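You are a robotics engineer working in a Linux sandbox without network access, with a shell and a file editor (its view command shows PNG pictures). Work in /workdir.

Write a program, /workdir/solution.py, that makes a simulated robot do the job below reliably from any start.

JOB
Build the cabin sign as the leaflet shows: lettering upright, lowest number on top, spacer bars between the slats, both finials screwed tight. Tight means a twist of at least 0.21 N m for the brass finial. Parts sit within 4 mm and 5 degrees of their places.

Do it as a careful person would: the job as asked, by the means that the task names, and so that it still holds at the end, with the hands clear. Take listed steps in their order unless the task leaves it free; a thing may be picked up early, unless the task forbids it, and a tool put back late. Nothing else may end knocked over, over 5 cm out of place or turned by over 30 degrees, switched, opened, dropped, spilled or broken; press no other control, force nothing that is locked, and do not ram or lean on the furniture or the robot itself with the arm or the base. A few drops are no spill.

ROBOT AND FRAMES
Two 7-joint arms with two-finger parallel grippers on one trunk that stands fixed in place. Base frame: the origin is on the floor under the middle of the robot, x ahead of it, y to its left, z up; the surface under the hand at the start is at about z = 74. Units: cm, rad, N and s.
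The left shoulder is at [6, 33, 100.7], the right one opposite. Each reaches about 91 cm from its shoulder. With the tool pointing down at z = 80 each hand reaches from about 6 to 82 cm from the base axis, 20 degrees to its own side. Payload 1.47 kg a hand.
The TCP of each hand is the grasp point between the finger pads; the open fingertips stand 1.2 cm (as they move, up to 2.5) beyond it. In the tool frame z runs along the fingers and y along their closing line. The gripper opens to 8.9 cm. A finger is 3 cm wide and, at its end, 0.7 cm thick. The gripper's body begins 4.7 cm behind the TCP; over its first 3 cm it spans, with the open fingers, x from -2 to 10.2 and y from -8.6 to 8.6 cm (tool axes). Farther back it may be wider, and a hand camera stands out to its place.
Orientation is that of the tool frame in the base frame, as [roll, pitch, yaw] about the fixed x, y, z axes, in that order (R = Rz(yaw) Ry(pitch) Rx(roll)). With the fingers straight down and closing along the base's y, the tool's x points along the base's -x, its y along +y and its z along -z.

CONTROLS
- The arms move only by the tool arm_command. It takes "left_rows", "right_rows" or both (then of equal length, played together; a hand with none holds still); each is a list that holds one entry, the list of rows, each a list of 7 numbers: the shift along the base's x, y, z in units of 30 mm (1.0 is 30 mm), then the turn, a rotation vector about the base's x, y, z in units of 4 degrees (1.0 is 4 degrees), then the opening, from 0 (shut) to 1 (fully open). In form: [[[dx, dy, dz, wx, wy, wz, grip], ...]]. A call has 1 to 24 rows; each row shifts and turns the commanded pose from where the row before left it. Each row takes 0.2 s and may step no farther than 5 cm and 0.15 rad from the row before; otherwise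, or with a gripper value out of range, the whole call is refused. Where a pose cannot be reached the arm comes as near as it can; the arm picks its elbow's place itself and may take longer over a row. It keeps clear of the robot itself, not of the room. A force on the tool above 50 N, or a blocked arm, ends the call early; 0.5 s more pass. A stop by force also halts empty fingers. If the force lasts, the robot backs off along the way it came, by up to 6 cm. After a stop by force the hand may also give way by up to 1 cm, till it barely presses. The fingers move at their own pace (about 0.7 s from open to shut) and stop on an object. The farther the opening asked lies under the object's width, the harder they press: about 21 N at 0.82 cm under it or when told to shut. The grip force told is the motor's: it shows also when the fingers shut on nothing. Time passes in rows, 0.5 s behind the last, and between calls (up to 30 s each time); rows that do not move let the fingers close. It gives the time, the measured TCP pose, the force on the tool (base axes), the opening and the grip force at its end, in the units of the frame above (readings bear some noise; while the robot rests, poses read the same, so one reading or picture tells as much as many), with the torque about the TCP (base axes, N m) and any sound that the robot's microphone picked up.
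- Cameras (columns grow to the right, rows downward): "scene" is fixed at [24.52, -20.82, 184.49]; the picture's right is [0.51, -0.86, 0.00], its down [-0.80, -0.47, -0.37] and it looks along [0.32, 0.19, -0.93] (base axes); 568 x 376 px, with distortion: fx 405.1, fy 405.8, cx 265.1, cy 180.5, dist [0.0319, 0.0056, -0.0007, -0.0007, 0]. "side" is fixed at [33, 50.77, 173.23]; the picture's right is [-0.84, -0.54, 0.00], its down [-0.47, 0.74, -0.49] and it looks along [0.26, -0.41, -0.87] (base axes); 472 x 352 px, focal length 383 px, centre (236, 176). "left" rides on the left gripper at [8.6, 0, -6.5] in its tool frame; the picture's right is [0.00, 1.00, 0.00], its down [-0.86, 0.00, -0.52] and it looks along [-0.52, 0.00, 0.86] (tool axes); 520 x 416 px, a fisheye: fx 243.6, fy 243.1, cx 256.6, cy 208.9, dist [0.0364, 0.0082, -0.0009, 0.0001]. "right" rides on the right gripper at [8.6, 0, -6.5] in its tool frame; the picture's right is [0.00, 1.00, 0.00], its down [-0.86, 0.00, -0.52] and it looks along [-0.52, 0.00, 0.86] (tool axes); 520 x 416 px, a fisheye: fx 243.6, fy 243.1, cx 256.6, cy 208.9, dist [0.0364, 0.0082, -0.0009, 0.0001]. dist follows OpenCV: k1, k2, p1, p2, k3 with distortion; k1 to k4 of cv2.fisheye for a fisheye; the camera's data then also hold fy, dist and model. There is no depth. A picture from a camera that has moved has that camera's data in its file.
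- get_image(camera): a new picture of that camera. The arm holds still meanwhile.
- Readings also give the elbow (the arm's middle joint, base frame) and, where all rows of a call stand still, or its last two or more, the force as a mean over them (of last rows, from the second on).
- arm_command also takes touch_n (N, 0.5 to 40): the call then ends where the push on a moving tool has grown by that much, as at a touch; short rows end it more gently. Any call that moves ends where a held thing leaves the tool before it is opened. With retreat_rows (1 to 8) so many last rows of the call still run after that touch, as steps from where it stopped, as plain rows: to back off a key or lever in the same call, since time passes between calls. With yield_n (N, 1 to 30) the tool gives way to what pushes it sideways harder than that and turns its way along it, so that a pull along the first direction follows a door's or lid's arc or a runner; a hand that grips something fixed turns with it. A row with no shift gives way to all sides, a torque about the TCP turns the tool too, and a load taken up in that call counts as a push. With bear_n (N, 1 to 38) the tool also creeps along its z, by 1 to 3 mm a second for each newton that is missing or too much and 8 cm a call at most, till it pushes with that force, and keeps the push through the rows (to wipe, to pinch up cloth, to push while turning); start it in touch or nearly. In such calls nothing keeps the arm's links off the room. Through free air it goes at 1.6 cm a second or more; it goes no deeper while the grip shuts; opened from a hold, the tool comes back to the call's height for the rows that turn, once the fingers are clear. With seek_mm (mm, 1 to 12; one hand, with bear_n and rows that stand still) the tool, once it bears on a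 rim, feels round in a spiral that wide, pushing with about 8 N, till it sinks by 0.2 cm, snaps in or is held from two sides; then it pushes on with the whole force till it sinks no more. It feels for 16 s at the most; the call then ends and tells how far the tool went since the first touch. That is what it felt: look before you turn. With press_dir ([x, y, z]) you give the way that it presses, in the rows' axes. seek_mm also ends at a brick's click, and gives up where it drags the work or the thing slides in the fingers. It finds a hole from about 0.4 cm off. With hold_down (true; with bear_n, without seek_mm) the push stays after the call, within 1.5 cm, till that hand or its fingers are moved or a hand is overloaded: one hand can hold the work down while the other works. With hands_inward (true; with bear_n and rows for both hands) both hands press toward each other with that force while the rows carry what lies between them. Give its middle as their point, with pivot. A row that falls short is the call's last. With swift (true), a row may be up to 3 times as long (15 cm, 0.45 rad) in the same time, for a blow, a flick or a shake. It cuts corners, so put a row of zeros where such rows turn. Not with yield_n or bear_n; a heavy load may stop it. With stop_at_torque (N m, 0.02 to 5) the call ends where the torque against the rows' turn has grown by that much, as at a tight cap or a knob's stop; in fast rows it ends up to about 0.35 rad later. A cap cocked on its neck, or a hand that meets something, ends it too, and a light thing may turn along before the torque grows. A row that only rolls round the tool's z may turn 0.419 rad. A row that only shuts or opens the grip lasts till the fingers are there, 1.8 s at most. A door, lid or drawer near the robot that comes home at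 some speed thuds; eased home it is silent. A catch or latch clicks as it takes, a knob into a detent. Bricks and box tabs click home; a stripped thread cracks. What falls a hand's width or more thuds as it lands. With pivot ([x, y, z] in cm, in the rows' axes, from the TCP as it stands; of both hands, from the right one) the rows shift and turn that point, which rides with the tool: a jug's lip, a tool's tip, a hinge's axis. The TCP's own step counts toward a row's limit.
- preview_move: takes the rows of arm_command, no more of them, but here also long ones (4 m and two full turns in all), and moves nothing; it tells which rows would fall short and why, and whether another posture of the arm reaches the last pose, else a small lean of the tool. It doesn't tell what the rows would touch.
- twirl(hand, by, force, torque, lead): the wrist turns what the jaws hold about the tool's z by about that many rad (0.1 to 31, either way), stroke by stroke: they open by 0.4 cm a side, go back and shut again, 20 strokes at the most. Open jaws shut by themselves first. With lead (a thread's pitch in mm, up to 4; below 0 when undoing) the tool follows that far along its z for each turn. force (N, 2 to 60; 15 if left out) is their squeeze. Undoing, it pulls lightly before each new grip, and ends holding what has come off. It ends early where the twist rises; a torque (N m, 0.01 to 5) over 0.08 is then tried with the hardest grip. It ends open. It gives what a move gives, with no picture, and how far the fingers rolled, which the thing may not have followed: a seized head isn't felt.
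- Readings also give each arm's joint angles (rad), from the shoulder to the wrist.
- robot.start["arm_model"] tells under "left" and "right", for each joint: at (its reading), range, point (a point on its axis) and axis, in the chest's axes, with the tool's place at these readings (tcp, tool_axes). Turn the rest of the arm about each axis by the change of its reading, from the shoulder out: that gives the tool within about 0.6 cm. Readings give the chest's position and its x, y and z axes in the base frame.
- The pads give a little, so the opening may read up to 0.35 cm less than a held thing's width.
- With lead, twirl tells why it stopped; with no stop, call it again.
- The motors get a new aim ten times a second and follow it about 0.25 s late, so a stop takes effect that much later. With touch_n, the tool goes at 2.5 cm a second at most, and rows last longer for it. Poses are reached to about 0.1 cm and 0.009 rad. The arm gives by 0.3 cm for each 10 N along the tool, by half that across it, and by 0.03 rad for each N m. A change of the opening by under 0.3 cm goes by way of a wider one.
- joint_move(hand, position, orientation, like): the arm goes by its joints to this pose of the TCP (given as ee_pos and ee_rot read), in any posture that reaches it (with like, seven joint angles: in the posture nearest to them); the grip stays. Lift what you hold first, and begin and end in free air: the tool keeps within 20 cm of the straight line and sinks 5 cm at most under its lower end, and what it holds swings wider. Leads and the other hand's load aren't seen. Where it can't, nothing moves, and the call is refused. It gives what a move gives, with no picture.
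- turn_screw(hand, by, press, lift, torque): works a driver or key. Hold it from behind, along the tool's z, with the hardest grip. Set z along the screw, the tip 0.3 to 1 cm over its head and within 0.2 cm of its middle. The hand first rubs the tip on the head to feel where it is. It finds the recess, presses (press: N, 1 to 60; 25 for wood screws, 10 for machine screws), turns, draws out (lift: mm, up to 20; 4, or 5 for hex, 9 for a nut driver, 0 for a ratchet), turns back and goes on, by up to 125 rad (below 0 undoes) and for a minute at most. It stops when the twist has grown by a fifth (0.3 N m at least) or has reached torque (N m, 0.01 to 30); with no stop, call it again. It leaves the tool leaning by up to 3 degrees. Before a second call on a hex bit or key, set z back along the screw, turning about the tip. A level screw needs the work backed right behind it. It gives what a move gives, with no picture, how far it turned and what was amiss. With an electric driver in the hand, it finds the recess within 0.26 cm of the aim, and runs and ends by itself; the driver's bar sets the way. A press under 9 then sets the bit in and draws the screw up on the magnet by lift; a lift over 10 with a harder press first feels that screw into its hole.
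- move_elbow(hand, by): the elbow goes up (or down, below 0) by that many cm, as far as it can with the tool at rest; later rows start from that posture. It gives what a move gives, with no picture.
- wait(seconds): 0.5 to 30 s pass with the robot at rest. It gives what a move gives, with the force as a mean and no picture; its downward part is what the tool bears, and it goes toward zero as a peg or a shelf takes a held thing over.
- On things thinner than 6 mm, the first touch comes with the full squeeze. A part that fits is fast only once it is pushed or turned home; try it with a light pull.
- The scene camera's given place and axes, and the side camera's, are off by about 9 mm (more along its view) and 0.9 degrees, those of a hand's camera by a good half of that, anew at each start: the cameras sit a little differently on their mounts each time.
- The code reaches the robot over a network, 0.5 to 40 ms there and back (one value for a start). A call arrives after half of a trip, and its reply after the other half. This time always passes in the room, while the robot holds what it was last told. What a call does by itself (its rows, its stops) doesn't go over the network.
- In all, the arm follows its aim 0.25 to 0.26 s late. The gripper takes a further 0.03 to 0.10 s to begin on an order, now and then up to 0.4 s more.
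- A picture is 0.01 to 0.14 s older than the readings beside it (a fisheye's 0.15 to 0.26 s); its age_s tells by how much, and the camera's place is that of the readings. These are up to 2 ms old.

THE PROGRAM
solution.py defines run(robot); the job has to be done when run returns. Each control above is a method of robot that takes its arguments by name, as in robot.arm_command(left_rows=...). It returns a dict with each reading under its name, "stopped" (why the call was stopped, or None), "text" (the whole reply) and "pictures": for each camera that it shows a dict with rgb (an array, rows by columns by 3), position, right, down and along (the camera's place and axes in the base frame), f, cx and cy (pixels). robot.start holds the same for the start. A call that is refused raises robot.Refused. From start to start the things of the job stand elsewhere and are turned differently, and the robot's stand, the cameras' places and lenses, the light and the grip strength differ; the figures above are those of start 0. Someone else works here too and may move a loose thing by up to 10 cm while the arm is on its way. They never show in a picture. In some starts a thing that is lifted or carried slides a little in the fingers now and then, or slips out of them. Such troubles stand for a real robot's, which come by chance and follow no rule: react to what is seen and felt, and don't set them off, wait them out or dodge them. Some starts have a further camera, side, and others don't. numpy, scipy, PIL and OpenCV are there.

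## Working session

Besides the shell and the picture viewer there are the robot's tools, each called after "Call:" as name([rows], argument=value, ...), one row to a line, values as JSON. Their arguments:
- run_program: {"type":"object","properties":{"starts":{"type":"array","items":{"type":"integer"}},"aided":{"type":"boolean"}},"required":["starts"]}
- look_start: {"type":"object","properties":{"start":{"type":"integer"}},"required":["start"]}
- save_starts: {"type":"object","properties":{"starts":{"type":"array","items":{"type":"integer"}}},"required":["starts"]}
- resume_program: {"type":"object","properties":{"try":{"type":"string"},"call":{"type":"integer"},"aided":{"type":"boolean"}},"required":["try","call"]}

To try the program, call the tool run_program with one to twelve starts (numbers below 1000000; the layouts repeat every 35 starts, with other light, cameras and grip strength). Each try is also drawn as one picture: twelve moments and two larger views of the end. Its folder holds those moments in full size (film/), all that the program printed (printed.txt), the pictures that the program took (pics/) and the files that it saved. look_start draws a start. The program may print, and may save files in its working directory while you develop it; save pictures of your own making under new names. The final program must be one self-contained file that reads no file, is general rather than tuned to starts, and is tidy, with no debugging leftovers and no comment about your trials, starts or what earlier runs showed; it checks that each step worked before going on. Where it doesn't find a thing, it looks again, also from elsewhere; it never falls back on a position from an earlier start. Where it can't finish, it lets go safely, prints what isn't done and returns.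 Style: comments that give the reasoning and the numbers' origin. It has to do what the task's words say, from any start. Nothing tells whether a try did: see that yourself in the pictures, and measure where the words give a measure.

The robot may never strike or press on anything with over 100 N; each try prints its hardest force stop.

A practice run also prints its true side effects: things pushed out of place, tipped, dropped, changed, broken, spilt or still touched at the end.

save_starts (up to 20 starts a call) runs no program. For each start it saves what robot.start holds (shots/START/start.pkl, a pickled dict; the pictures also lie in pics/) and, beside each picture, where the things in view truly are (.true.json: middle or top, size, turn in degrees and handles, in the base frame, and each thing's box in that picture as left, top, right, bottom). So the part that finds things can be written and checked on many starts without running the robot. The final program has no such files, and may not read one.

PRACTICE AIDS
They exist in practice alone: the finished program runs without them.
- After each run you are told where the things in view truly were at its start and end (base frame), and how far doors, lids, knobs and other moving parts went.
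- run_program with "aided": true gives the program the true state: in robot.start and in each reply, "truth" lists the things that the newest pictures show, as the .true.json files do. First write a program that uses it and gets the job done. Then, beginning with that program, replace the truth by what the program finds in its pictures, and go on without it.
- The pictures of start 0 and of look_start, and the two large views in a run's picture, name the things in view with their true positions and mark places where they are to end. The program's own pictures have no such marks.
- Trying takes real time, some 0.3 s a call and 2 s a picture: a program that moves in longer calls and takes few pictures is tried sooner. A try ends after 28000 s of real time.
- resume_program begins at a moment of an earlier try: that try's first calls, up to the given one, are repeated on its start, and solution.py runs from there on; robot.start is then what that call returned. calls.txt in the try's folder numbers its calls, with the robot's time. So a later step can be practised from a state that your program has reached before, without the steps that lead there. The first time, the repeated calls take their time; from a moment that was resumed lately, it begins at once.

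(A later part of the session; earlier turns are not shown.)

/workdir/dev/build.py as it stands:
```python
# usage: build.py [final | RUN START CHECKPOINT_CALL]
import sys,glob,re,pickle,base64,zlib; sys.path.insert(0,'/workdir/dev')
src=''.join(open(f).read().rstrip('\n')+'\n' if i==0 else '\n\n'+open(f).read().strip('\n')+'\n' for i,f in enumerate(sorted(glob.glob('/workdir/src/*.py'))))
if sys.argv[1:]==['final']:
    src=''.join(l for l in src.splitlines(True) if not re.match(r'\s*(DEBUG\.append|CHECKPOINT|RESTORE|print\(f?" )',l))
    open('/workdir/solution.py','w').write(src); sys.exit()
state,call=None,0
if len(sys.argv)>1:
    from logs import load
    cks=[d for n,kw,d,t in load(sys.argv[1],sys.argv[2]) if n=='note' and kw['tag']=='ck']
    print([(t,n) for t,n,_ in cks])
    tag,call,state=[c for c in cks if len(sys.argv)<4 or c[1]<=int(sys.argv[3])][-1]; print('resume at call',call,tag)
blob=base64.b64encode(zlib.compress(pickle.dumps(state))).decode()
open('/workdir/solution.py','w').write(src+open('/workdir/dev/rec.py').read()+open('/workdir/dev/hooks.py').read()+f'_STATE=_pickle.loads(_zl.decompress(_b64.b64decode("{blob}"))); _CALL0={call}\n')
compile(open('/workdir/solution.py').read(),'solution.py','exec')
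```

```bash
cd /workdir && cat src/k_hands.py
```

```text
# --------------------------------------------------------------------------------------
# Picking up, handing over and setting down.
# --------------------------------------------------------------------------------------
STAND_OFF = 7.0  # a hand comes straight in from this far, and has its last look from there
HANDOVER_COST = 2.5  # as against the costs of holds, which stay under 2 while they are sound


def strayed(planned, wanted):
    """Whether a pose is too far from the one that was checked for room to go there unchecked."""
    shift, turn = apart(planned, wanted)
    return shift > 1.5 or turn > 0.1


def on_table(thing, T):
    """The pose T, lowered until the thing rests on the table."""
    return shifted(T, (TABLE_Z - thing.skin(T)[:, 2].min()) * Z)


class Hands(Lookout):
    handled = None  # the thing that was last reached for

    @staticmethod
    def strokes(arm, near, far):
        """Postures at both ends of straight moves, and which moves the arm can make at ease."""
        good = near[:, 2, 2] < 0.5
        q = np.zeros((2, len(near), 7))
        if good.any():
            q[0, good], first = arm.chain.solve(near[good])
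            q[1, good], second = arm.chain.solve(far[good], q[0, good])
            good[good] = first & second
        # A large change in a joint means that the stroke passes close by a singular posture.
        good &= (arm.chain.room(q).min(0) > 0.1) & (np.abs(q[0] - q[1]).max(1) < 1.1)
        return q.transpose(1, 0, 2), good & (q[:, :, 3].min(0) > 0.62)

    def endings(self, arm, thing, tools, widths, places):
        """The ways to set a thing down with these holds: (cost, hold's index, place, postures)."""
        obstacles, found = self.obstacles([thing]), {}
        for place in places:
            near = place.T @ tools
            keep = np.flatnonzero(near[:, 2, 2] < (-0.999 if place.screwed else -0.3))
            postures, good = self.strokes(arm, near[keep], pose(place.hover * Z) @ near[keep])
            if place.screwed:  # upright, and with nearly a whole turn of the wrist ahead
                good &= arm.chain.turn_ahead(postures[:, 0]) > 5.35
            for k, q in zip(keep[good], postures[good]):
                cost = place.cost + 0.15 / arm.chain.room(q).min() + 0.5 * (1 + near[k, 2, 2])
                if cost < found.get(k, [np.inf])[0] - 0.02:
                    if arm.clearance(np.linspace(*q, 4), obstacles, widths[k] + 1.2).min() > 0.1:
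                        found[k] = cost, k, place, q
        return list(found.values())

    def ending(self, thing, places):
        """How the hand that holds a thing can set it down as it is: (place, postures), or None."""
        ways = self.endings(thing.holder, thing, inv(thing.local)[None], [thing.holder.gap], places)
        return ways[0][2:] if ways else None

    def prospects(self, thing, places):
        """For each arm and hold, the cost of getting the thing to one of the places from there,
        with up to two handovers."""
        holds = holds_of(thing.kind)
        costs = {arm: np.full(len(holds.T), np.inf) for arm in self.arms}
        for arm in self.arms:
            for cost, k, _, _ in self.endings(arm, thing, holds.T, holds.width, places):
                costs[arm][k] = cost + holds.cost[k]
        if thing.kind != "finial":
            together = np.array([holds.beside(T) for T in holds.T])
            for arm in self.arms * 2:
                onward = np.where(together, costs[arm.other], np.inf).min(1)
                costs[arm] = np.minimum(costs[arm], onward + holds.cost + HANDOVER_COST)
        return costs

    def reaches(self, thing, costs):
        """The holds of a thing that the arms reach, the cheapest first: (cost, arm, hold's index,
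        tool pose, slant, postures). A bar that lies too far out to be gripped squarely is gripped
        at a slant, askew or tipped about its length; the closing fingers turn it to them."""
        holds, found, slants = holds_of(thing.kind), [], [0 * Z]
        along = thing.T[:3, :3] @ thing.shape.long_axis
        if abs(along[2]) < 0.3 and thing.kind != "finial":
            slants += [side * DEG * slant for side in (1, -1)
                       for slant in (12 * Z, 25 * Z, 38 * Z, 7 * along, 13 * along, 19 * along)]
        for arm, slant in itertools.product(self.arms, slants):
            near = thing.T @ holds.T
            pads = near[:, :3, 3] + 1.2 * near[:, :3, 2]
            near[:, :3, :3] = rot(slant) @ near[:, :3, :3]
            near[:, :3, 3] = pads - 1.2 * near[:, :3, 2]
            # A tipped hand has to stay higher for its lower finger, at the cost of the other's bite.
            higher = (holds.width / 2 + 1.5) * abs(slant @ along)
            near[:, 2, 3] += higher
            keep = np.flatnonzero(np.isfinite(costs[arm]) & (near[:, 2, 2] < -0.4) & (higher < 0.4 * holds.bite))
            postures, good = self.strokes(arm, near[keep], pose(STAND_OFF * Z) @ near[keep])
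            for k, q in zip(keep[good], postures[good]):
                cost = costs[arm][k] + 14 * norm(slant) + higher[k] + 0.15 / arm.chain.room(q).min()
                cost += 2 * thing.missed * RANDOM.random()  # so that a bad hold is not tried for ever
                found.append((cost + 0.5 * near[k, 2, 2], arm, k, near[k], norm(slant), q))
        return sorted(found, key=operator.itemgetter(0))

    def beginning(self, thing, costs):
        """The cheapest way to take hold of a thing: arm, tool pose in the thing's frame, width,
        opening and postures. Where room is short, the fingers open less or stay higher."""
        holds, obstacles, best = holds_of(thing.kind), self.obstacles([thing]), (np.inf,)
        for cost, arm, k, tool, slant, (low, high) in self.reaches(thing, costs):
            turned = thing.skin(tool @ inv(holds.T[k])) + 0.5 * Z
            if cost > best[0] or (slant and obstacles.distance(turned).min() < 0):
                continue
            across = (holds.width[k] + 2 * FINGER_HALF_WIDTH * np.sin(slant)) / np.cos(slant)
            rises = np.r_[holds.bite[k] * np.array([0, 0.18, 0.36]), STAND_OFF / 2, STAND_OFF]
            postures = low + rises[:, None] / STAND_OFF * (high - low)
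            for play, narrow in ((1.8, 0), (1.2, 0.4), (0.7, 1.5)):
                gap = min(across + play, FULL_GAP)
                room = arm.clearance(postures, obstacles, gap)
                for n, shallow in enumerate((0, 0.8, 2.5 + 20 * slant)):
                    if cost + narrow + shallow < best[0] and room[n:].min() > 0.12:
                        hold = inv(thing.T) @ shifted(tool, rises[n] * Z)
                        best = cost + narrow + shallow, arm, hold, holds.width[k], gap, postures[[n, -1]]
        return best[1:]

    def grip(self, arm, thing, hold, width):
        """Feels its way onto a thing, shuts the fingers and checks what is between them."""
        goal, start = thing.T @ hold, arm.aim
        arm.line(goal, pace=0.5, touch_n=TOUCH)
        if apart(arm.tool, goal)[0] < 0.4:
            gap = arm.gap
            arm.fingers(0)
            if -0.5 < arm.gap - width < 0.25:  # the pads give by up to 0.35 cm
                return
            arm.fingers(gap)
        arm.line(start)
        thing.missed += 1
        raise Trouble(f"the {arm.side} hand did not get hold of the {thing}")

    def pick(self, thing, arm, hold, width, gap, postures):
        before = thing.T
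        self.travel(arm, shifted(before @ hold, STAND_OFF * Z), postures[1], postures)
        if arm.clearance(arm.q, self.obstacles(), FULL_GAP)[0] > 0.5:
            arm.fingers(FULL_GAP)
        # Someone may have moved it while the arm was on its way.
        there = track(thing, [self.look(arm)], self.things)
        shift, turn = apart(thing.T, before)
        if not there or shift > 1 or (turn > 0.15 and thing.kind != "finial"):
            raise Trouble(f"the {thing} is not where it was")
        arm.fingers(gap)
        arm.correct(shifted(thing.T @ hold, STAND_OFF * Z))
        self.grip(arm, thing, hold, width)
        thing.pass_to(arm)
        square_up(thing)
        self.lift(arm, STAND_OFF)

    def lift(self, arm, rise):
        """Takes a load straight up, and all the way out if it is within the sign."""
        points, (T, half) = arm.held.skin(), self.sign_box(POST_WIDTH / 2)
        if Boxes([(T, half)]).distance(points).min() < 0:
            top = T[2, 3] + (-1 if arm.held.kind == "post" else 1) * half[2]
            rise = max(rise, top + 2 - points[:, 2].min())
        if arm.line(shifted(arm.aim, rise * Z), pace=0.8, touch_n=SNAG):
            raise Trouble(f"the {arm.held} is caught on something")
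        arm.feel_hold()

    def meeting(self, thing, costs):
        """Where two hands can both hold a thing: the taker's hold, the thing's pose, and the
        postures of giver and taker."""
        giver, holds = thing.holder, holds_of(thing.kind)
        taker, given, obstacles = giver.other, inv(thing.local), self.obstacles()
        poses = np.tile(np.eye(4), (1500, 1, 1))
        poses[:, :3, :3] = Rotation.random(len(poses), random_state=0).as_matrix()
        # Well over the table, low, and away from the sign, in case the thing slips.
        poses[:, :3, 3] = RANDOM.uniform((self.front + 12, -18, TABLE_Z + 14),
                                         (68, 18, TABLE_Z + 38), (len(poses), 3))
        crowding = np.maximum(18 - Boxes([self.sign_box(POST_WIDTH / 2)]).distance(poses[:, :3, 3]), 0)
        fitting = np.flatnonzero(holds.beside(given) & np.isfinite(costs[taker]))
        for k in sorted(fitting, key=costs[taker].item)[:12]:
            (giving, one), (taking, other) = (self.strokes(arm, poses @ T, poses @ T @ pose(-STAND_OFF * Z))
                                              for arm, T in ((giver, given), (taker, holds.T[k])))
            ease = np.minimum(giver.chain.room(giving), taker.chain.room(taking)).min(1)
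            # Arms whose wrists have changed sides can hardly get past each other afterwards.
            spread = poses[:, 1, :3] @ (carry(given, -25 * Z) - carry(holds.T[k], -25 * Z))
            crossing = np.maximum(22 - spread * np.sign(giver.chain.shoulder[1]), 0)
            cost = (0.5 / np.maximum(ease, 0.01) + 0.1 * (poses[:, 2, 3] + crowding + crossing)
                    + 0.2 * norm(giving[:, 0] - giver.q)
                    + 2 * (Chain.cramped(giving) | Chain.cramped(taking)).any(1))
            for n in sorted(np.flatnonzero(one & other), key=cost.item)[:80]:
                if (giver.clearance(giving[n, 0], obstacles, FULL_GAP, giver.load())[0] > 2.5
                        and giver.clearance(giving[n, 1], obstacles, FULL_GAP)[0] > 2
                        and taker.clearance(taking[n], obstacles, FULL_GAP).min() > 2
                        and taker.clearance(taking[n], Boxes(giver.boxes(giving[n, 0], giver.gap + 1.8)),
                                            holds.width[k] + 1.8).min() > 0.5):
                    return k, poses[n], giving[n], taking[n]
        raise NoWay(f"the hands cannot pass the {thing} to each other")

    def hand_over(self, thing, costs):
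        giver, holds = thing.holder, holds_of(thing.kind)
        taker = giver.other
        k, T, giving, taking = self.meeting(thing, costs)
        self.travel(giver, T @ inv(thing.local), giving[0], giving)
        self.travel(taker, T @ holds.T[k] @ pose(-STAND_OFF * Z), taking[1])
        taker.fingers(FULL_GAP)
        before = thing.local
        self.check_hold(thing, [self.look(giver), self.look(taker)])
        shift, turn = apart(before, thing.local)
        if shift > 1 or turn > 0.15:
            return  # it is held differently than was thought, so another meeting is needed
        taker.fingers(holds.width[k] + 1.8)
        taker.correct(thing.T @ holds.T[k] @ pose(-STAND_OFF * Z))
        self.grip(taker, thing, holds.T[k], holds.width[k])
        thing.pass_to(taker)
        square_up(thing)
        giver.fingers(giver.gap + 1.8)
        giver.glide(giver.aim @ pose(-STAND_OFF * Z), pace=1.5)

    def check_hold(self, thing, views):
        """Measures how a thing sits in the fingers. It may have swung round between the pads."""
        thing.holder.feel_hold()
        square_up(thing)
        before = thing.local
        for swung in np.array([0, 12, -12, 25, -25, 40, -40, 55, -55, 70, -70]) * DEG:
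            thing.local = pose(1.2 * Z, rot(swung * Y)) @ pose(-1.2 * Z) @ before
            if track(thing, views, self.things):
                return orient(thing, views, self.things)
        thing.local = before
        raise Trouble(f"the {thing} is not in the hand as it was")

    def let_go(self, thing, rise):
        arm = thing.holder
        thing.pass_to(None)
        arm.fingers(arm.gap + 1.2)
        self.draw_off(arm, rise)

    def draw_off(self, arm, rise):
        """Takes an empty hand upward, backward, or as much of both as leaves the most room."""
        back = -STAND_OFF * arm.aim[:3, 2]
        goals = [shifted(arm.aim, way) for way in (rise * Z, back, back + 3 * Z, back / 2 + rise * Z)]
        postures, good = arm.chain.solve(goals, arm.q)
        room = np.array([arm.clearance(np.linspace(arm.q, q, 7)[1:], self.obstacles(), arm.gap)
                         for q in postures])
        merit = np.minimum(room[:, -1], 2) + 10 * np.minimum(room, 0.2).sum(1) + 100 * good
        arm.glide(goals[merit.argmax()], pace=1.5)

    def set_down(self, thing, place, postures):
        """Lowers a thing until the table bears it."""
        arm = thing.holder
        self.travel(arm, place.tool(thing, place.hover), postures[1], postures)
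        with contextlib.suppress(Trouble):  # what cannot be seen is set down by feel alone
            self.check_hold(thing, [self.look(arm)])
        if strayed(arm.tool, place.tool(thing, place.hover)):
            return
        arm.correct(place.tool(thing, place.hover))
        if not arm.line(place.tool(thing, 0.5), pace=0.5, touch_n=TOUCH):
            arm.line(place.tool(thing, -0.4), pace=0.1, touch_n=TOUCH)
        arm.feel_hold()
        self.let_go(thing, place.hover)
        thing.local, thing.level = place.T, True
        thing.laid_at.append(place.T[:3, 3])
        if not track(thing, [self.look(arm)], self.things):
            self.seek(thing)

    def free_spots(self, thing, keep_off=()):
        """Spots on the bare table with room for a thing and the fingers, those near the thing
        and the robot first: their cost, and a pose with x along the room."""
        width, length = np.sort(thing.shape.half)[1:]
        # The table's front left corner is rounded off, and the rack stands to its right.
        low, high = self.middle + (TABLE_FRONT + 4, -54, 0), self.middle + (TABLE_BACK, 42, 0)
        spots = RANDOM.uniform(low, high, (8000, 3)) + (TABLE_Z + 0.4) * Z
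        ways = unit(RANDOM.normal(size=spots.shape) * [1, 1, 0])
        lines = spots[:, None] + np.linspace(-length, length, 9)[:, None] * ways[:, None]
        boxes = [box for other in self.besides(thing) for box in other.boxes()]
        room = Boxes([*boxes, self.room[-1], *keep_off]).distance(lines.reshape(-1, 3))
        room = room.reshape(-1, 9).min(1) - width
        reach = np.array([norm((spots - arm.chain.shoulder)[:, :2]) for arm in self.arms])
        good = ((lines > low) & (lines < high))[..., :2].all((1, 2)) & (room > 2) & (reach.min(0) < 76)
        cost = (norm(spots - thing.T[:3, 3]) / 40 + np.maximum(reach - 60, 0).sum(0) / 8
                + 6 / np.clip(room, 1, 12) + np.maximum(self.front + 12 - spots[:, 0], 0) / 8)
        for earlier in thing.laid_at:  # if it has to be moved again, that spot was no good
            cost += 2 * (norm(spots - earlier) < 6)
        while good.any():
            k = np.where(good, cost, np.inf).argmin()
            good &= (norm(spots - spots[k]) > 5) | ((np.abs(ways @ ways[k]) < 0.85) & (length > 5))
            yield cost[k], pose(spots[k], axes(Z, ways[k]))

    def free_places(self, thing, keep_off=()):
        """All the ways in which a thing can rest on the eight best free spots."""
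        rolls = [rot(k * 90 * DEG * X) for k in range(4)]
        stances = {"post": [roll @ rot(90 * DEG * Y) for roll in rolls], "rail": rolls[::2],
                   "finial": [np.eye(3), rot(-86 * DEG * Y)]}.get(thing.kind, rolls)
        places = []
        for cost, spot in itertools.islice(self.free_spots(thing, keep_off), 8):
            for yaw, stance in itertools.product((0, np.pi), stances):
                T = on_table(thing, spot @ pose(turn=rot(yaw * Z) @ stance))
                # A finial that cannot be stood up at once is laid with its ball towards the robot.
                lying = (thing.kind == "finial") * (5 * (1 - T[2, 2]) + T[0, 2])
                places.append(Place(T, cost + lying))
        return places

    def relay_places(self, finial, joints):
        """A finial is too small to go from hand to hand, so it is stood where the hand that
        reaches its stud can take it."""
        costs, places = self.prospects(finial, joints), []
        for cost, spot in self.free_spots(finial):
            if len(places) < 12 and self.beginning(Thing("finial", on_table(finial, spot)), costs):
                places.append(Place(on_table(finial, spot), cost - 5))
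        return places

    def put_aside(self, thing, keep_off=(), bound_for=()):
        relays = self.relay_places(thing, bound_for) if bound_for and thing.kind == "finial" else []
        self.bring(thing, relays + self.free_places(thing, keep_off), self.set_down)
        print(f"the {thing} has been moved to a free spot")

    def drag(self, thing):
        """Draws a level bar away from what it lies against, with the shut fingertips on its top."""
        points, obstacles = thing.skin(), self.obstacles([thing])
        walls = Boxes([(T, half) for other in self.besides(thing) for T, half in other.boxes()
                       if T[2, 3] + np.abs(T[2, :3]) @ half > points[:, 2].min() + 0.3] + self.room[-1:])
        across = unit(np.cross(Z, thing.T[:3, :3] @ thing.shape.long_axis))
        pull = max((length * across for length in (1, -1, 1.7, -1.7, 2.5, -2.5)),
                   key=lambda pull: walls.distance(points + pull).min())
        if (not thing.level or thing.T[0, 3] + pull[0] < self.front + 3
                or walls.distance(points + pull).min() < walls.distance(points).min() + 0.3):
            raise NoWay(f"there is no room to draw the {thing} out")
        # The fingers' edge stays 0.4 cm inside the bar's.
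        way, width = unit(pull), np.ptp(points @ across)
        spot = np.r_[thing.T[:2, 3], points[:, 2].max() + TIP]
        spot += max(FINGER_HALF_WIDTH + 0.4 - width / 2, 0) * way
        for arm, side in itertools.product(self.arms, (1, -1)):
            near = np.array([pose(spot + move, axes(-Z, side * way)) for move in (0, pull)])
            postures, good = self.strokes(arm, near, pose(STAND_OFF * Z) @ near)
            if good.all() and arm.clearance(postures.reshape(-1, 7), obstacles, 0).min() > 0.1:
                self.handled = thing
                arm.fingers(0)
                self.travel(arm, shifted(near[0], STAND_OFF * Z), postures[0, 1], postures[:, 0])
                arm.line(shifted(near[0], -0.3 * Z), pace=0.3, touch_n=TOUCH)
                if apart(arm.tool, near[0])[0] < 0.4:
                    arm.line(arm.aim, rest=3, bear_n=5)
                    arm.line(shifted(arm.aim, pull), pace=0.25, bear_n=5)
                print("   dragged", arm.tool[:3, 3] - near[1, :3, 3], arm.force)
                arm.correct(shifted(arm.tool, STAND_OFF * Z))
                thing.local, thing.sure = shifted(thing.T, pull), False
                return print(f"the {thing} has been drawn out")
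        raise NoWay(f"no hand can draw the {thing} out")

    def bring(self, thing, places, finish):
        """Gets a thing into a hand that can take it to one of the places, and calls finish."""
        self.handled, blocked = thing, collections.Counter()
        for _ in range(8):
            way = thing.holder and self.ending(thing, places)
            if way:
                finish(thing, *way)
                if not thing.holder:
                    return
                continue
            if not thing.holder and not thing.sure:
                self.study(thing)
            costs = self.prospects(thing, places)
            if thing.holder:
                self.hand_over(thing, costs)
                continue
            self.trim_leaflet(thing)
            plan = self.beginning(thing, {arm: costs[arm] + 5 * blocked[arm] for arm in self.arms})
            if not plan or blocked[plan[0]] > 1:
                raise NoWay(f"no hand can take the {thing} to its place")
            try:
                self.pick(thing, *plan)
            except NoWay:  # the other hand, or another hold, may have a way there
                blocked[plan[0]] += 1
                thing.missed += 1
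        raise NoWay(f"the {thing} does not come into a hand the right way")
```

```bash
cd /workdir && cat src/l_site.py; echo; echo; cat src/m_sign.py | head -150
```

```text
# --------------------------------------------------------------------------------------
# Drawing the plinth within reach.
# --------------------------------------------------------------------------------------
# The plinth is wider than the fingers open, so it is pinched between a mortise and the outside.
# It follows like a trailer whose axle is this far behind the mortise.
TRAIL = 23.0
TOW_LIMIT = 22.0  # N; the plinth slides at 5 to 8
CLEARING_COST = 2.0  # handlings that it takes to get a loose part out of the plinth's way


def pinches(end):
    """Holds of the plinth by one end, as (tool pose, width). A finger is wider than the
    mortise, so the hand leans, and the finger's lowest corner is at the mortise's mouth."""
    mouth = end * SPAN * X + PLINTH[2] / 2 * Z
    for out, side, lean in itertools.product((end * X, Y, -Y), (1, -1), (-50, -40, -30, 30, 40, 50)):
        width = np.abs(out) @ PLINTH / 2 - out @ mouth - MORTISE / 2
        turn = axes(-Z, side * np.cross(Z, out))
        # Off the middle by so much, the corner gets deepest before its two edges meet the rim.
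        aside = np.sign(lean) * np.cos(2 * lean * DEG) * MORTISE / 2 * turn[:, 0]
        corner = pose(mouth + out * (MORTISE + width) / 2 - aside, turn @ rot(lean * DEG * Y))
        yield corner @ pose((np.sign(lean) * FINGER_HALF_WIDTH, 0, -TIP)), width


class Site(Hands):
    def upright_reach(self):
        """How far from its shoulder a hand gets, pointing down, above the finished sign."""
        radii, top = np.arange(40, 90, 0.5), TABLE_Z + 28
        foot = self.left.chain.shoulder * [1, 1, 0]
        near = np.array([pointing_down(foot + (radius, 0, top)) for radius in radii])
        return radii[self.strokes(self.left, near, pose(3 * Z) @ near)[1]].max()

    def awkwardness(self, ends, margin):
        """For N pairs of mortises: about how many extra handlings a sign on them takes."""
        shares = 0.5 + np.array([-SPAN, SPAN, -8, 8, -3, 3])[:, None] / (2 * SPAN)
        points = ends[:, :1] + shares * (ends[:, 1:] - ends[:, :1])
        beyond = np.array([norm((points - arm.chain.shoulder)[..., :2]) for arm in self.arms])
        beyond += margin - self.upright_reach
        studs, off_centre, centre = beyond[..., :2], beyond[..., 2:].min(2), beyond[..., 4:].min(2)
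        # A finial needs an upright hand; it lies on the left, and else goes by way of the table.
        # A bar is held near its middle, or less well off centre, or goes from hand to hand.
        never = np.maximum(np.c_[studs.min(0), off_centre.min(0)], 0).sum(1)
        return ((studs[0] > 0).sum(1) + (centre > 0).sum(0) + 2 * (off_centre > 0).sum(0)
                + 10 * (never > 0) + never)

    def room_maps(self):
        """Over the table in steps of 1 cm from (0, -100): the distances to its front edge, to
        what has to stay where it is, and to the loose parts."""
        x, y = np.meshgrid(np.arange(130.0), np.arange(-100.0, 100))
        points = np.c_[x.ravel(), y.ravel(), np.full(x.size, TABLE_Z)]
        fixed = [self.room[-1], *(box for kind in COVERED for box in self.named(kind)[0].boxes())]
        loose = [box for part in self.loose for box in part.boxes()]
        return np.dstack([x - self.front + 1.5] + [
            np.min([Boxes(boxes).distance(points + z * Z) for z in (0.5, 2, 3.5)], 0).reshape(x.shape)
            for boxes in (fixed, loose)])

    def next_pull(self, clearing_cost):
        """The first of up to three pulls that make the work easiest (beam search): the pairs
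        of mortises along it, the towed one first. None if the plinth is best left alone."""
        def room(ends):
            along = unit(ends[:, 1] - ends[:, 0])[:, None]
            points = ends.mean(1)[:, None] + rim[:, :1] * along + rim[:, 1:2] * np.cross(Z, along)
            return sample(maps, points[..., :2] + (0, 100)).min(1)

        maps, rim = self.room_maps(), skin((np.eye(4), PLINTH / 2 * [1, 1, 0]), 2.0)
        ends = carry(self.plinth.T, [[SPAN * X, -SPAN * X]])
        needed = np.clip(room(ends) - 0.2, np.minimum(room(ends), (-99, 0.1, 0.1)), 1.5)
        best, plans, spent = (self.awkwardness(ends, 1.0)[0], None), [None], np.zeros(1)
        for _ in range(3):
            origin, end, way = np.reshape(np.mgrid[:len(ends), :2, :24], (3, -1))
            steps = np.array([heading(k * 15 * DEG) for k in range(24)])[way]
            path = [np.stack([ends[origin, end], ends[origin, 1 - end]], 1)]
            blocked, costs = np.zeros((len(origin), 3), bool), []
            for length in range(1, 21):
                towed, other = path[-1].transpose(1, 0, 2)
                back = unit(TRAIL * unit(other - towed) - steps)
                path.append(np.stack([towed + steps, towed + steps + 2 * SPAN * back], 1))
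                blocked |= room(path[-1]) < needed
                costs.append(spent[origin] + 0.8 + length / 20 + blocked @ (99, 99, clearing_cost)
                             + 99 * (length < 3))
            path, costs = np.array(path), np.array(costs)
            totals = costs.ravel() + self.awkwardness(path[1:].reshape(-1, 2, 3), 2.5)
            kept = np.argsort(totals + RANDOM.random(len(totals)) * (totals > totals.min()) * 3)[:60]
            last, which = np.unravel_index(kept, costs.shape)
            plans = [path[:n + 2, k] if plans[origin[k]] is None else plans[origin[k]]
                     for n, k in zip(last, which)]
            ends, spent = path[last + 1, which], costs[last, which]
            best = min(best, (totals.min(), plans[0]), key=operator.itemgetter(0))
            DEBUG.append(("pull", round(totals.min(), 2), round(best[0], 2), *ends[0, :, :2]))
        return best[1]

    def tow(self, end, poses):
        """Takes the plinth by one end, and draws it through these poses."""
        plinth, options, obstacles = self.plinth, [], self.obstacles([self.plinth])
        way = np.array([shifted(poses[0], STAND_OFF * Z), *poses, shifted(poses[-1], STAND_OFF * Z)])
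        for arm, (hold, width) in itertools.product(self.arms, pinches(end)):
            postures, good = self.strokes(arm, way @ hold, way @ hold)
            postures = postures[:, 0]
            if good.all() and np.abs(np.diff(postures, axis=0)).max() < 0.6:
                room = arm.clearance(postures, obstacles, width + 1.2).min()
                cost = 1 / arm.chain.room(postures).min() + 3 / room + 1 / postures[:, 3].min()
                options += [(cost, arm, hold, width, postures)] * int(room > 1.2)
        if not options:
            raise NoWay("no hand can tow the plinth")
        _, arm, hold, width, postures = min(options, key=operator.itemgetter(0))
        self.handled = plinth
        self.travel(arm, way[0] @ hold, postures[0], postures)
        if not track(plinth, [self.look(arm)], self.things) or strayed(poses[0], plinth.T):
            raise Trouble("the plinth is not where it was")
        arm.fingers(width + 1.2)
        arm.correct(shifted(plinth.T @ hold, 1.5 * Z))
        arm.line(shifted(plinth.T @ hold, -2 * Z), pace=0.15, touch_n=TOUCH)
        print("   hooked", arm.side, hold[:3, 2], arm.tool[:3, 3] - (plinth.T @ hold)[:3, 3], arm.force)
        if arm.tool[2, 3] < (plinth.T @ hold)[2, 3] - 0.7:
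            arm.line(shifted(arm.aim, 0.2 * Z))  # the fingers grow by that much as they shut
            arm.fingers(0)
            print("   pinched", arm.gap, width, arm.force)
            tools = poses @ hold
            if abs(arm.gap - width) < 0.6:
                arm.rows([(B[:3, 3] - A[:3, 3], rotvec(B[:3, :3] @ A[:3, :3].T))
                          for A, B in zip(tools, tools[1:])], touch_n=TOW_LIMIT)
            print("   towed", arm.tool[:3, 3] - tools[-1, :3, 3], arm.gap, arm.force, arm.moment)
            plinth.local = poses[norm(tools[:, :2, 3] - arm.tool[:2, 3]).argmin()]
            arm.fingers(width + 1.0)
            arm.aim = arm.tool.copy()
        arm.glide(shifted(arm.aim, STAND_OFF * Z), pace=1.0)

    def prepare_site(self):
        """Draws the plinth as near as the work needs, with loose parts taken out of its way."""
        clearing_cost = CLEARING_COST
        for _ in range(8):
            path = self.next_pull(clearing_cost)
            if path is None:
                return
            sense = np.sign((path[0, 0] - path[0, 1]) @ self.plinth.T[:3, 0])
            poses = np.array([pose(ends.mean(0), axes(Z, sense * (ends[0] - ends[1]))) for ends in path])
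            swept = [(T, PLINTH / 2) for T in poses]
            in_way = [part for part in self.loose if Boxes(swept[1:]).distance(part.skin()).min()
                      < min(Boxes(swept[:1]).distance(part.skin()).min() - 0.3, 0.5)]
            if in_way:
                try:
                    self.put_aside(in_way[0], [(T, half + 2) for T, half in swept])
                except NoWay:
                    if in_way[0].holder or clearing_cost > CLEARING_COST:
                        raise
                    clearing_cost = 99
                continue
            print(f"drawing the plinth {norm(path[-1, 0] - path[0, 0]):.0f} cm nearer")
            self.tow(sense, poses)
            self.seek(self.plinth)
            print("   towed from", *path[0, :, :2], "aim", *path[-1, :, :2], "got", *carry(self.plinth.T, [sense * SPAN * X, -sense * SPAN * X])[:, :2])




# --------------------------------------------------------------------------------------
# Building the sign.
# --------------------------------------------------------------------------------------
# The leaflet's order. The highest number goes in first, so that the lowest ends on top.
BOTTOM_UP = sorted(SLATS, key=SLATS.get, reverse=True)
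ORDER = ["post", "post", BOTTOM_UP[0], *(kind for slat in BOTTOM_UP[1:] for kind in ("spacer", slat)),
         "rail", "finial", "finial"]
# The joints take a part from 0.1 to 0.15 cm off, and the pictures may be off by a little more.
# So after two misses the aim is varied in steps of that size, along and across the pads.
DITHERS = 0.16 * np.array([(0, 0), (0, 0), (-1, 0), (1, 0), (0, 1), (0, -1), (0, 0), (-1, 1),
                           (1, -1), (-1, -1), (1, 1), (-2, 0), (2, 0), (0, 0)])
PITCH = 1.0  # mm: the studs are M6
TIGHT = 0.24  # N m: the 0.21 asked for, and the noise of the reading
TWIST = 0.33  # N m: what the finials are tightened to; the pads slip on the ball at 0.3 to 0.4


class Builder(Site):
    def mortises(self):
        return [Joint([self.plinth], (end * SPAN, 0, PLINTH[2] / 2),
                      pose(POST_HEIGHT / 2 * Z, axes(Z, -end * X)), TENON_LENGTH) for end in (-1, 1)]

    def joints(self, kind):
        """The places in the sign that the next part of this kind may take."""
        posts, top = self.named("post", built=True), POST_HEIGHT / 2
        if kind == "post":
            joints = self.mortises()
        elif kind == "finial":
            sunk = STUD_LENGTH - RAIL[2]
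            seats = [pose((BALL_HEIGHT - sunk) * Z, rot(k * 30 * DEG * Z)) for k in range(12)]
            tips = [pose(carry(mortise.T, (top + STUD_LENGTH) * Z)) for mortise in self.mortises()]
            joints = [Joint([Thing("stud", tip, level=True)], np.zeros(3), seat, sunk, screwed=True)
                      for tip in tips for seat in seats]
        else:
            half = SHAPES[kind].half[2]
            if kind == "rail":
                mouth, entry = (top + STUD_LENGTH) * Z, STUD_LENGTH
            else:
                stack = sum(2 * part.shape.half[2] for part in self.things
                            if part.built and part.kind in (*SLATS, "spacer"))
                mouth, entry = ((POST_WIDTH - GROOVE_DEPTH) / 2, 0, top), POST_HEIGHT - stack
            # Slats are lettered on both faces, and the other bars have no right way up.
            rolls = {"spacer": (0, 90, 180, 270), "rail": (0, 180)}.get(kind, [0])
            seats = [pose((half - entry) * Z, rot(yaw * Z) @ rot(roll * DEG * X))
                     for yaw in (0, np.pi) for roll in rolls]
            joints = [Joint(posts, mouth, seat, entry) for seat in seats]
        return [joint for joint in joints
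                if all(apart(joint.T, part.T)[0] > 1 for part in self.named(kind, built=True))]

    def watch(self, thing, joint, postures):
        """Gives the other hand's camera a view of the joint, out of the working arm's way. It
        looks along the closing line: a part can only slide across that, and the working
        hand's own camera is poor at telling that direction. It also faces a post's groove,
        to make sure of that, and keeps off directions that were no help, as in a glare."""
        arm, bar = thing.holder, len(joint.mates) > 1
        postures = list(np.linspace(*postures, 4))
        if joint.screwed:
            postures += [np.r_[postures[0][:6], roll] for roll in np.arange(-3, 3, 0.4)]

        def wish(out):
            return (5 * np.abs(out[:, 2] - (0.7 if bar else 0.5))
                    - (5 if joint.screwed else 2.5) * np.minimum(np.abs(out @ arm.tool[:3, 1]), 0.8)
                    - 4 * (thing.kind == "post") * np.minimum(out @ thing.T[:3, 0], 0.5)
                    + 3 * sum(out @ tried > 0.93 for tried in thing.watched_from))

        spots = np.vstack([joint.mouths + rise * Z for rise in (-1, 0.5, 2)])
        try:
            self.aim_camera(arm.other, spots, 26 if bar else 21, wish,
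                            [box for q in postures for box in arm.boxes(q)])
            thing.watched_from.append(unit((arm.other.tool @ MOUNT)[:3, 3] - spots.mean(0)))
        except NoWay:
            self.park(arm.other)

    def see_mates(self, joint, views):
        for mate in self.named("rail") if joint.screwed else joint.mates:
            if mate.kind == "post":  # start from its mortise, so that errors don't add up
                mate.local = min((mortise.T for mortise in self.mortises()),
                                 key=functools.partial(apart, mate.T))
            if not track(mate, views, self.things):
                raise Trouble(f"the {mate} is not where it was")
            if joint.screwed:  # a stud is too small to be tracked on its own
                spot_stud(*joint.mates, mate, views)
                fit(joint.mates, views, self.things, (4, 2.5))

    def measure(self, thing, joint):
        """Measures a part in the hand and its mates in the same pictures."""
        views, depth = [self.look(arm) for arm in self.arms], foot_depth(thing)
        self.check_hold(thing, views)
        self.see_mates(joint, views)
        fit([thing, *joint.mates], views, self.things, (3, 2, 1.5), nudge=True)
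        if joint.screwed:
            straighten(thing, depth)
        print("   off", *joint.misses(thing), "turn", rotvec((inv(joint.T) @ thing.T)[:3, :3]) / DEG, "hold", thing.local[:3, 3], "mouths", *joint.mouths[:, :2])

    def fit_in(self, thing, joint, postures):
        """Takes a part in the hand to its joint, feels it in, and leaves it seated."""
        arm, planned = thing.holder, joint.tool(thing, 0)

        def line_up(height, aside=0):
            if strayed(planned, joint.tool(thing, 0)):
                raise Trouble(f"the {thing} has shifted in the fingers")
            arm.correct(shifted(joint.tool(thing, height), aside))

        self.travel(arm, joint.tool(thing, joint.hover), postures[1], postures)
        self.watch(thing, joint, postures)
        self.measure(thing, joint)
        if strayed(planned, joint.tool(thing, 0)):
            return
        planned = joint.tool(thing, 0)
        line_up(joint.hover)
        for attempt, (along, across) in enumerate(DITHERS):
            line_up(joint.entry + (2.4 if joint.screwed else 0.6))  # lower, a foot hides the stud
            if attempt % 5 == 3:
                self.watch(thing, joint, postures)
            self.measure(thing, joint)
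            aside = along * np.cross(Z, arm.aim[:3, 1]) + across * arm.aim[:3, 1]
            line_up(joint.entry + 0.3, aside)
            print("   at 0.3", *joint.misses(thing))
            weight = arm.weigh() if joint.screwed else None
            arm.line(shifted(arm.aim, -1.0 * Z), pace=0.1, touch_n=TOUCH)
            print("   entered", *joint.misses(thing), arm.force, arm.moment)
            if joint.screwed:
                height = joint.misses(thing)[0, 2]
                if height > -0.22:  # it sinks by 0.45 cm where it meets the stud's middle
                    straighten(thing, foot_depth(thing) + height)
                elif self.start_thread(thing, weight):
                    return self.tighten(arm, thing)
            else:
                self.measure(thing, joint)  # a bar that is caught by one end tips in the fingers
                if joint.misses(thing)[:, 2].max() < -0.35:
                    return self.seat(thing, joint)
            print(f"the {thing} did not go in; trying again")
            self.ease_out(thing, joint)
        raise Trouble(f"the {thing} does not go into its place")

    @staticmethod
    def ease_out(thing, joint):
        arm, rise = thing.holder, 0.5 - joint.misses(thing)[:, 2].min()
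        arm.line(shifted(arm.aim, max(rise, 0.3) * Z), pace=0.3, touch_n=SNAG)

    def seat(self, thing, joint):
        """Lowers a part that has entered until it is borne, lets go, and sees how it sits."""
        arm = thing.holder
        for _ in range(5):
            if thing.T[2, 3] < joint.T[2, 3] + 0.8 or not arm.line(joint.tool(thing, 0.4), pace=0.5, touch_n=TOUCH):
                arm.line(joint.tool(thing, -0.25), pace=0.15, touch_n=TOUCH)
            arm.feel_hold()
            print("   seat", arm.force, arm.moment, thing.T[:3, 3] - joint.T[:3, 3])
            if thing.T[2, 3] < joint.T[2, 3] + 0.3:
```

```bash
cd /workdir && cat src/m_sign.py | tail -n +151; cat dev/hooks.py; cat dev/rec.py
```

```text
                break
            self.measure(thing, joint)  # it rubs on the way, or has slid in the fingers
            goal = joint.tool(thing, thing.T[2, 3] - joint.T[2, 3] + 0.2)
            if not strayed(arm.tool, goal):
                arm.correct(goal)
        else:
            raise Trouble(f"the {thing} sticks on its way down")
        self.let_go(thing, joint.hover)
        self.confirm(thing, joint)
        if thing.kind == "rail":  # plumb is reckoned from the plinth, which may have crept
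            print("   plinth was", self.plinth.T[:3, 3], self.plinth.T[:2, 0] * 100)
            self.seek(self.plinth)
            print("   plinth is", self.plinth.T[:3, 3], self.plinth.T[:2, 0] * 100)

    def confirm(self, thing, joint, views=()):
        """Looks whether a part that has been let go sits in its place, the right way round."""
        thing.local, thing.level, thing.built = joint.T, False, True
        views = views or [self.look(arm) for arm in self.arms]
        if not joint.screwed:
            self.see_mates(joint, views)
        there = track(thing, views, self.things)
        if there and not orient(thing, views, self.things) and thing.kind == "post":
            views += self.circle(carry(thing.T, CORNERS * thing.shape.half), 27, 1, facing=joint.T[:3, 0])
            there = orient(thing, views, self.things)
        thing.built = thing.sure = there and joint.seats(thing)
        print("   built", thing.built, thing.T[:3, 3] - joint.T[:3, 3], rotvec((inv(joint.T) @ thing.T)[:3, :3]) / DEG)
        if not thing.built:
            raise Trouble(f"the {thing} is not seen to sit in its place")
        thing.local, thing.level = joint.T, True

    @staticmethod
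    def start_thread(finial, weight):
        """Turns a finial that sits on its stud as far as the wrist goes, with a light push.
        The thread has taken if a short lift then raises the post too, which weighs over 1 N.
        Until then the fingers must not open."""
        def roll_to(ahead, **options):
            foot = carry(finial.T, -BALL_HEIGHT * Z) - arm.tool[:3, 3]
            return arm.roll(arm.chain.turn_ahead(arm.q) - ahead, 0.3, pivot=foot.tolist(), **options)

        def holds_fast():
            arm.line(shifted(arm.aim, 0.4 * Z), pace=0.1)
            taken = arm.weigh() > weight + 0.8
            print("   pull", weight, arm.force)
            arm.line(shifted(arm.aim, -0.3 * Z), pace=0.1)
            return taken

        arm = finial.holder
        start = arm.chain.turn_ahead(arm.q)
        arm.line(arm.aim, rest=2, bear_n=4)
        cocked = roll_to(0.3, bear_n=4, stop_at_torque=0.15)
        if not cocked and holds_fast():
            return True
        print("   no thread", cocked)
        roll_to(start, bear_n=1.5)
        return holds_fast()

    def tighten(self, arm, finial):
        """Runs a started finial down until it is tight, with its post held plumb: the mortise
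        lets the post's top lean by 0.7 cm, and the finial would clamp it like that."""
        joint = min(self.joints("finial"), key=lambda joint: apart(joint.T, finial.T))
        height, down = joint.T[2, 3] + 1.0, axes(-Z, arm.tool[:3, 0])
        # The finial is taken anew by its middle, so that the wrist turns about the stud.
        finial.pass_to(None)
        arm.fingers(2 * BALL_RADIUS + 1.6)
        arm.correct(pose((*finial.T[:2, 3], height), down))
        arm.fingers(0)
        stopped = arm.line(pose((*joint.T[:2, 3], height), down), pace=0.1, touch_n=2 * TOUCH)
        print("   plumb", stopped, finial.T[:3, 3] - joint.T[:3, 3], arm.tool[:3, 3] - joint.T[:3, 3], arm.force)
        for _ in range(6):  # a call gives two and a half turns, and the thread takes about six
            reply = arm.call("twirl", hand=arm.side, by=31, torque=TWIST, lead=PITCH)
            print("   twirl", reply["stopped"], reply.get("fingers rolled"), reply.get("heard"), arm.tool[:3, 3] - joint.T[:3, 3])
            if reply["stopped"]:
                break
        arm.aim, arm.grip = arm.tool.copy(), arm.gap / FULL_GAP
        arm.fingers(2 * BALL_RADIUS + 1.6)
        self.draw_off(arm, 4.0)
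        # A weak grip slips before the twist asked for, and the reply then tells at how much.
        reason = str(reply["stopped"])
        slipped = re.search(r"at about ([\d.]+) N m", reason)
        twist = float(slipped[1]) if slipped else TWIST * ("torque asked" in reason)
        if twist < TIGHT:
            raise Trouble("the finial is not tight yet")
        print(f"the finial is tightened to {twist} N m")
        self.confirm(finial, joint)

    def retighten(self, finial, joint):
        """Goes back to a finial that was left on its stud without being tight."""
        holds = holds_of("finial")
        for arm in self.arms:
            for _, k, _, postures in self.endings(arm, finial, holds.T, holds.width, [joint]):
                self.travel(arm, shifted(joint.T @ holds.T[k], joint.hover * Z), postures[1], postures)
                return self.tighten(arm, finial)
        raise Trouble("no hand can get at the finial on its stud")

    def lying_on(self, thing):
        """The loose parts that would be lifted along with a thing."""
        above = np.vstack([thing.skin(step=0.6) + rise * Z for rise in (1, 2.5, 4, 6)])
        return [part for part in self.loose if part is not thing
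                and part.T[2, 3] > thing.T[2, 3] and Boxes(part.boxes()).distance(above).min() < -0.4]

    def mount(self, kind):
        """Fits one part of this kind, or else makes room for that."""
        parts = sorted(self.named(kind, built=False), key=lambda part:
                       (not part.holder, len(self.lying_on(part)), norm(part.T[:2, 3])))
        for part, joint in itertools.product(parts, self.joints(kind)):
            if joint.screwed and not part.holder and apart(part.T, joint.T)[0] < 1.5:
                return self.retighten(part, joint)
        site = Boxes([self.sign_box(POST_WIDTH)])
        in_way = [arm.held for arm in self.arms if arm.held] or self.lying_on(parts[0]) or [
            part for part in self.loose if site.distance(part.skin()).min() < 0]
        if in_way and in_way[0].kind != kind:
            return self.put_aside(in_way[0])
        if not self.named("post", built=True):  # only an empty plinth can be towed
            if not in_way:
                self.prepare_site()
            elif in_way[0].holder and self.next_pull(CLEARING_COST) is not None:
                return self.put_aside(in_way[0])
        joints = self.joints(kind)
        for part in in_way[:1] or parts:
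            try:
                return self.bring(part, joints, self.fit_in)
            except NoWay as reason:
                print(reason)
                if part.holder:
                    return self.put_aside(part, bound_for=joints)
        # It lies too awkwardly or is hemmed in: move it, or failing that a neighbour.
        reach = Boxes(parts[0].boxes())
        near = [part for part in self.loose if reach.distance(part.skin()).min() < 5]
        for part in sorted(near, key=lambda part: reach.distance(part.skin()).mean()):
            with contextlib.suppress(NoWay):
                return self.put_aside(part, bound_for=joints * (part.kind == kind))
            if part.holder:
                raise Trouble(f"the {part} cannot be set down")
        self.handled, parts[0].sure = parts[0], False
        parts[0].missed += 1
        self.drag(parts[0])

    def recover(self):
        """Gets both hands clear and finds out anew where the thing last handled is."""
        for arm in self.arms:
            arm.call("wait", seconds=1.0)  # what has fallen comes to rest
            arm.aim = arm.tool.copy()
            if arm.held and arm.gap < 0.5:
                arm.held.sure = False
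                arm.held.pass_to(None)
            if arm.held:
                self.lift(arm, 0.5)
            elif arm.clearance(arm.q, self.obstacles(), arm.gap)[0] < 1.5:
                self.draw_off(arm, STAND_OFF)
        thing = self.handled if self.handled in self.loose else self.plinth
        views = self.seek(thing)
        # It may have dropped into its place, or have been there all along.
        if thing.kind == self.to_do()[0] != "finial":
            found, level = thing.T, thing.level
            for joint in self.joints(thing.kind):
                shift, turn = apart(found, joint.T)
                if shift < 1 and turn < 0.5:
                    with contextlib.suppress(Trouble):
                        return self.confirm(thing, joint, views)
            thing.local, thing.level = found, level

    def to_do(self):
        """The kinds of the parts that are still to be fitted, in their order."""
        kinds = list(ORDER)
        for part in self.things:
            if part.built:
                kinds.remove(part.kind)
        return kinds

    def build(self):
        setbacks, upset = collections.Counter(), False
        while self.to_do():
            setbacks[len(self.to_do())] += 1
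            if max(setbacks.values()) > 24:
                raise Trouble("the same step has been tried again and again")
            try:
                if self.unseen:
                    self.survey()
                elif upset:
                    self.recover()
                else:
                    CHECKPOINT(self, self.to_do()[0])
                    self.mount(self.to_do()[0])
                upset = False
            except Trouble as trouble:
                print(f"{trouble}")
                setbacks[len(self.to_do())] += 6 * isinstance(trouble, Lost)
                upset = True

    def clear_away(self):
        """Leaves both hands empty and clear of the work."""
        for arm in self.arms:
            with contextlib.suppress(Trouble):
                if arm.held:
                    self.put_aside(arm.held)
        for arm in self.arms * 2:  # one arm may have to make way for the other
            with contextlib.suppress(Trouble):
                self.park(arm)


def run(robot):
    builder = Builder(robot)
    RESTORE(builder)
    try:
        builder.build()
        print("the sign is built")
    except Trouble as trouble:
        missing = ", ".join(str(Thing(kind, None)) for kind in builder.to_do())
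        print(f"giving up, since {trouble}; not fitted: {missing}")
    builder.clear_away()

# ---- DEV ONLY: hooks ----
import builtins as _b, traceback as _tb, base64 as _b64, zlib as _zl
np.set_printoptions(precision=2, suppress=True, linewidth=200)
_REC=[None]; _OUT=[None]; _T0=_time.time()
def print(*a, **k):
    n=_REC[0].n if _REC[0] else 0
    _b.print(f'[{n} {_time.time()-_T0:.0f}s]',*a,file=_OUT[0],flush=True)
    if a and isinstance(a[0],str) and not a[0].startswith(' ') and _OUT[0]: _b.print(f'[{n}]',*[str(x)[:150] for x in a])
class _Dbg(list):
    def append(s,x): print('      dbg',*x)
DEBUG=_Dbg()
def CHECKPOINT(c,tag):
    st=dict(things=[(t.kind,t.local.tolist(),t.holder and t.holder.side,t.level,bool(t.sure),t.built) for t in c.things],
            arms=[(a.bias.tolist(),a.aim.tolist(),a.grip,(a.camera.fix.tolist(),a.camera.offset.tolist(),[x.tolist() for x in a.sightings]),{k:v for k,v in _START[0]['pictures'][a.side].items() if k in('f','fy','cx','cy','dist')},a.camera.size,a.tool.tolist()) for a in c.arms],
            start={k:_START[0][k] for k in('arm_model','chest position','chest axes')})
    print('  == checkpoint',tag)
    if _REC[0]: _REC[0].note('ck',(tag,_REC[0].n,st))
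_START=[None]
def RESTORE(c):
    if not _STATE: return
    for a,(b,aim,g,fix,_,_,tool) in zip(c.arms,_STATE['arms']):
        a.bias=np.array(b); a.aim=np.array(aim); a.grip=g; a.camera.fix,a.camera.offset=np.array(fix[:2]); a.sightings=list(np.array(fix[2])); a.tool=np.array(tool)
    for kind,T,h,level,sure,built in _STATE['things']:
        t=Thing(kind,np.array(T)); t.level,t.sure,t.built=level,sure,built
        if h: t.holder=getattr(c,h); t.holder.held=t
        c.things.append(t)
    c.furnish(c.named('slat board')[0].T,c.named('spacer board')[0].T); c.unseen=[]
_run=run
def run(robot):
    _OUT[0]=open('out.txt','w')
    if _STATE:
        robot.start.update(_STATE['start'])
        robot.start['pictures']={s:dict(a[4],rgb=np.zeros((*a[5][::-1],3),np.uint8)) for s,a in zip(('left','right'),_STATE['arms'])}
    _START[0]=robot.start
    r=_REC[0]=Recorder(robot); r.n=_CALL0; r.note('state',(_STATE,_CALL0))
    try: _run(r)
    except Exception as e: print(' '+_tb.format_exc()[-2500:]); print('CRASH',repr(e))
    print('end; cpu %.0f s, wall %.0f s'%(_time.process_time(),_time.time()-_T0))
_look=Lookout.look
def _look2(c,arm):
    v=_look(c,arm)
    if _REC[0]: _REC[0].note('look',(_REC[0].n,[(t.kind,t.local.tolist(),t.holder and t.holder.side,t.level,bool(t.sure),t.built) for t in c.things],[(a.camera.fix,a.camera.offset,np.array(a.sightings[:14])) for a in c.arms],[a.bias.tolist() for a in c.arms]))
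    return v
Lookout.look=_look2
class _Cap(BaseException): pass
_TROUBLES=[0]
_recover=Builder.recover
def _recover2(c):
    _TROUBLES[0]+=1
    if _TROUBLES[0]>9 or _REC[0].n-_CALL0>1100: raise RuntimeError('dev cap')
    return _recover(c)
Builder.recover=_recover2

# ---- DEV ONLY: recorder ----
import pickle as _pickle, time as _time
class Recorder:
    def __init__(s,robot):
        s._r=robot; s.start=robot.start; s.Refused=robot.Refused; s._f=open('log.pkl','wb'); s.n=0
        s._w('start',{},robot.start,0)
    def _w(s,*a):
        _pickle.dump(a,s._f); s._f.flush()
    def note(s,tag,val=None): s._w('note',{'tag':tag},val,0)
    def __getattr__(s,name):
        f=getattr(s._r,name)
        def g(**kw):
            t=_time.time()
            try: d=f(**kw)
            except s.Refused as e:
                s._w(name,kw,{'refused':str(e)},_time.time()-t); raise
            s.n+=1
            s._w(name,kw,d,_time.time()-t); return d
        return g
```

```bash
cd /workdir && cp -r src src_030 && python dev/build.py final && wc solution.py && for n in 100 105 110; do echo $n $(awk -v n=$n 'length>n' solution.py | wc -l); done; python -c "import pyflakes" ; python -c "import black"; python -c "import pycodestyle"; ls; ls runs 2>/dev/null | tail -3; grep -l CRASH */0[2-3]*/out.txt 2>/dev/null | tail
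```

```text
  2752  18181 143087 solution.py
100 50
105 16
110 7
dev
pics
runs
shots
solution.py
src
src_030
start0
tmp
030_start89
908_start1
908_start31
runs/020_start51/out.txt
runs/023_start40/out.txt
runs/023_start83/out.txt
runs/026_start58/out.txt
runs/027_start39/out.txt
runs/027_start41/out.txt
runs/028_start69/out.txtTraceback (most recent call last):
  File "<string>", line 1, in <module>
    import pyflakes
ModuleNotFoundError: No module named 'pyflakes'
Traceback (most recent call last):
  File "<string>", line 1, in <module>
    import black
ModuleNotFoundError: No module named 'black'
Traceback (most recent call last):
  File "<string>", line 1, in <module>
    import pycodestyle
ModuleNotFoundError: No module named 'pycodestyle'
```

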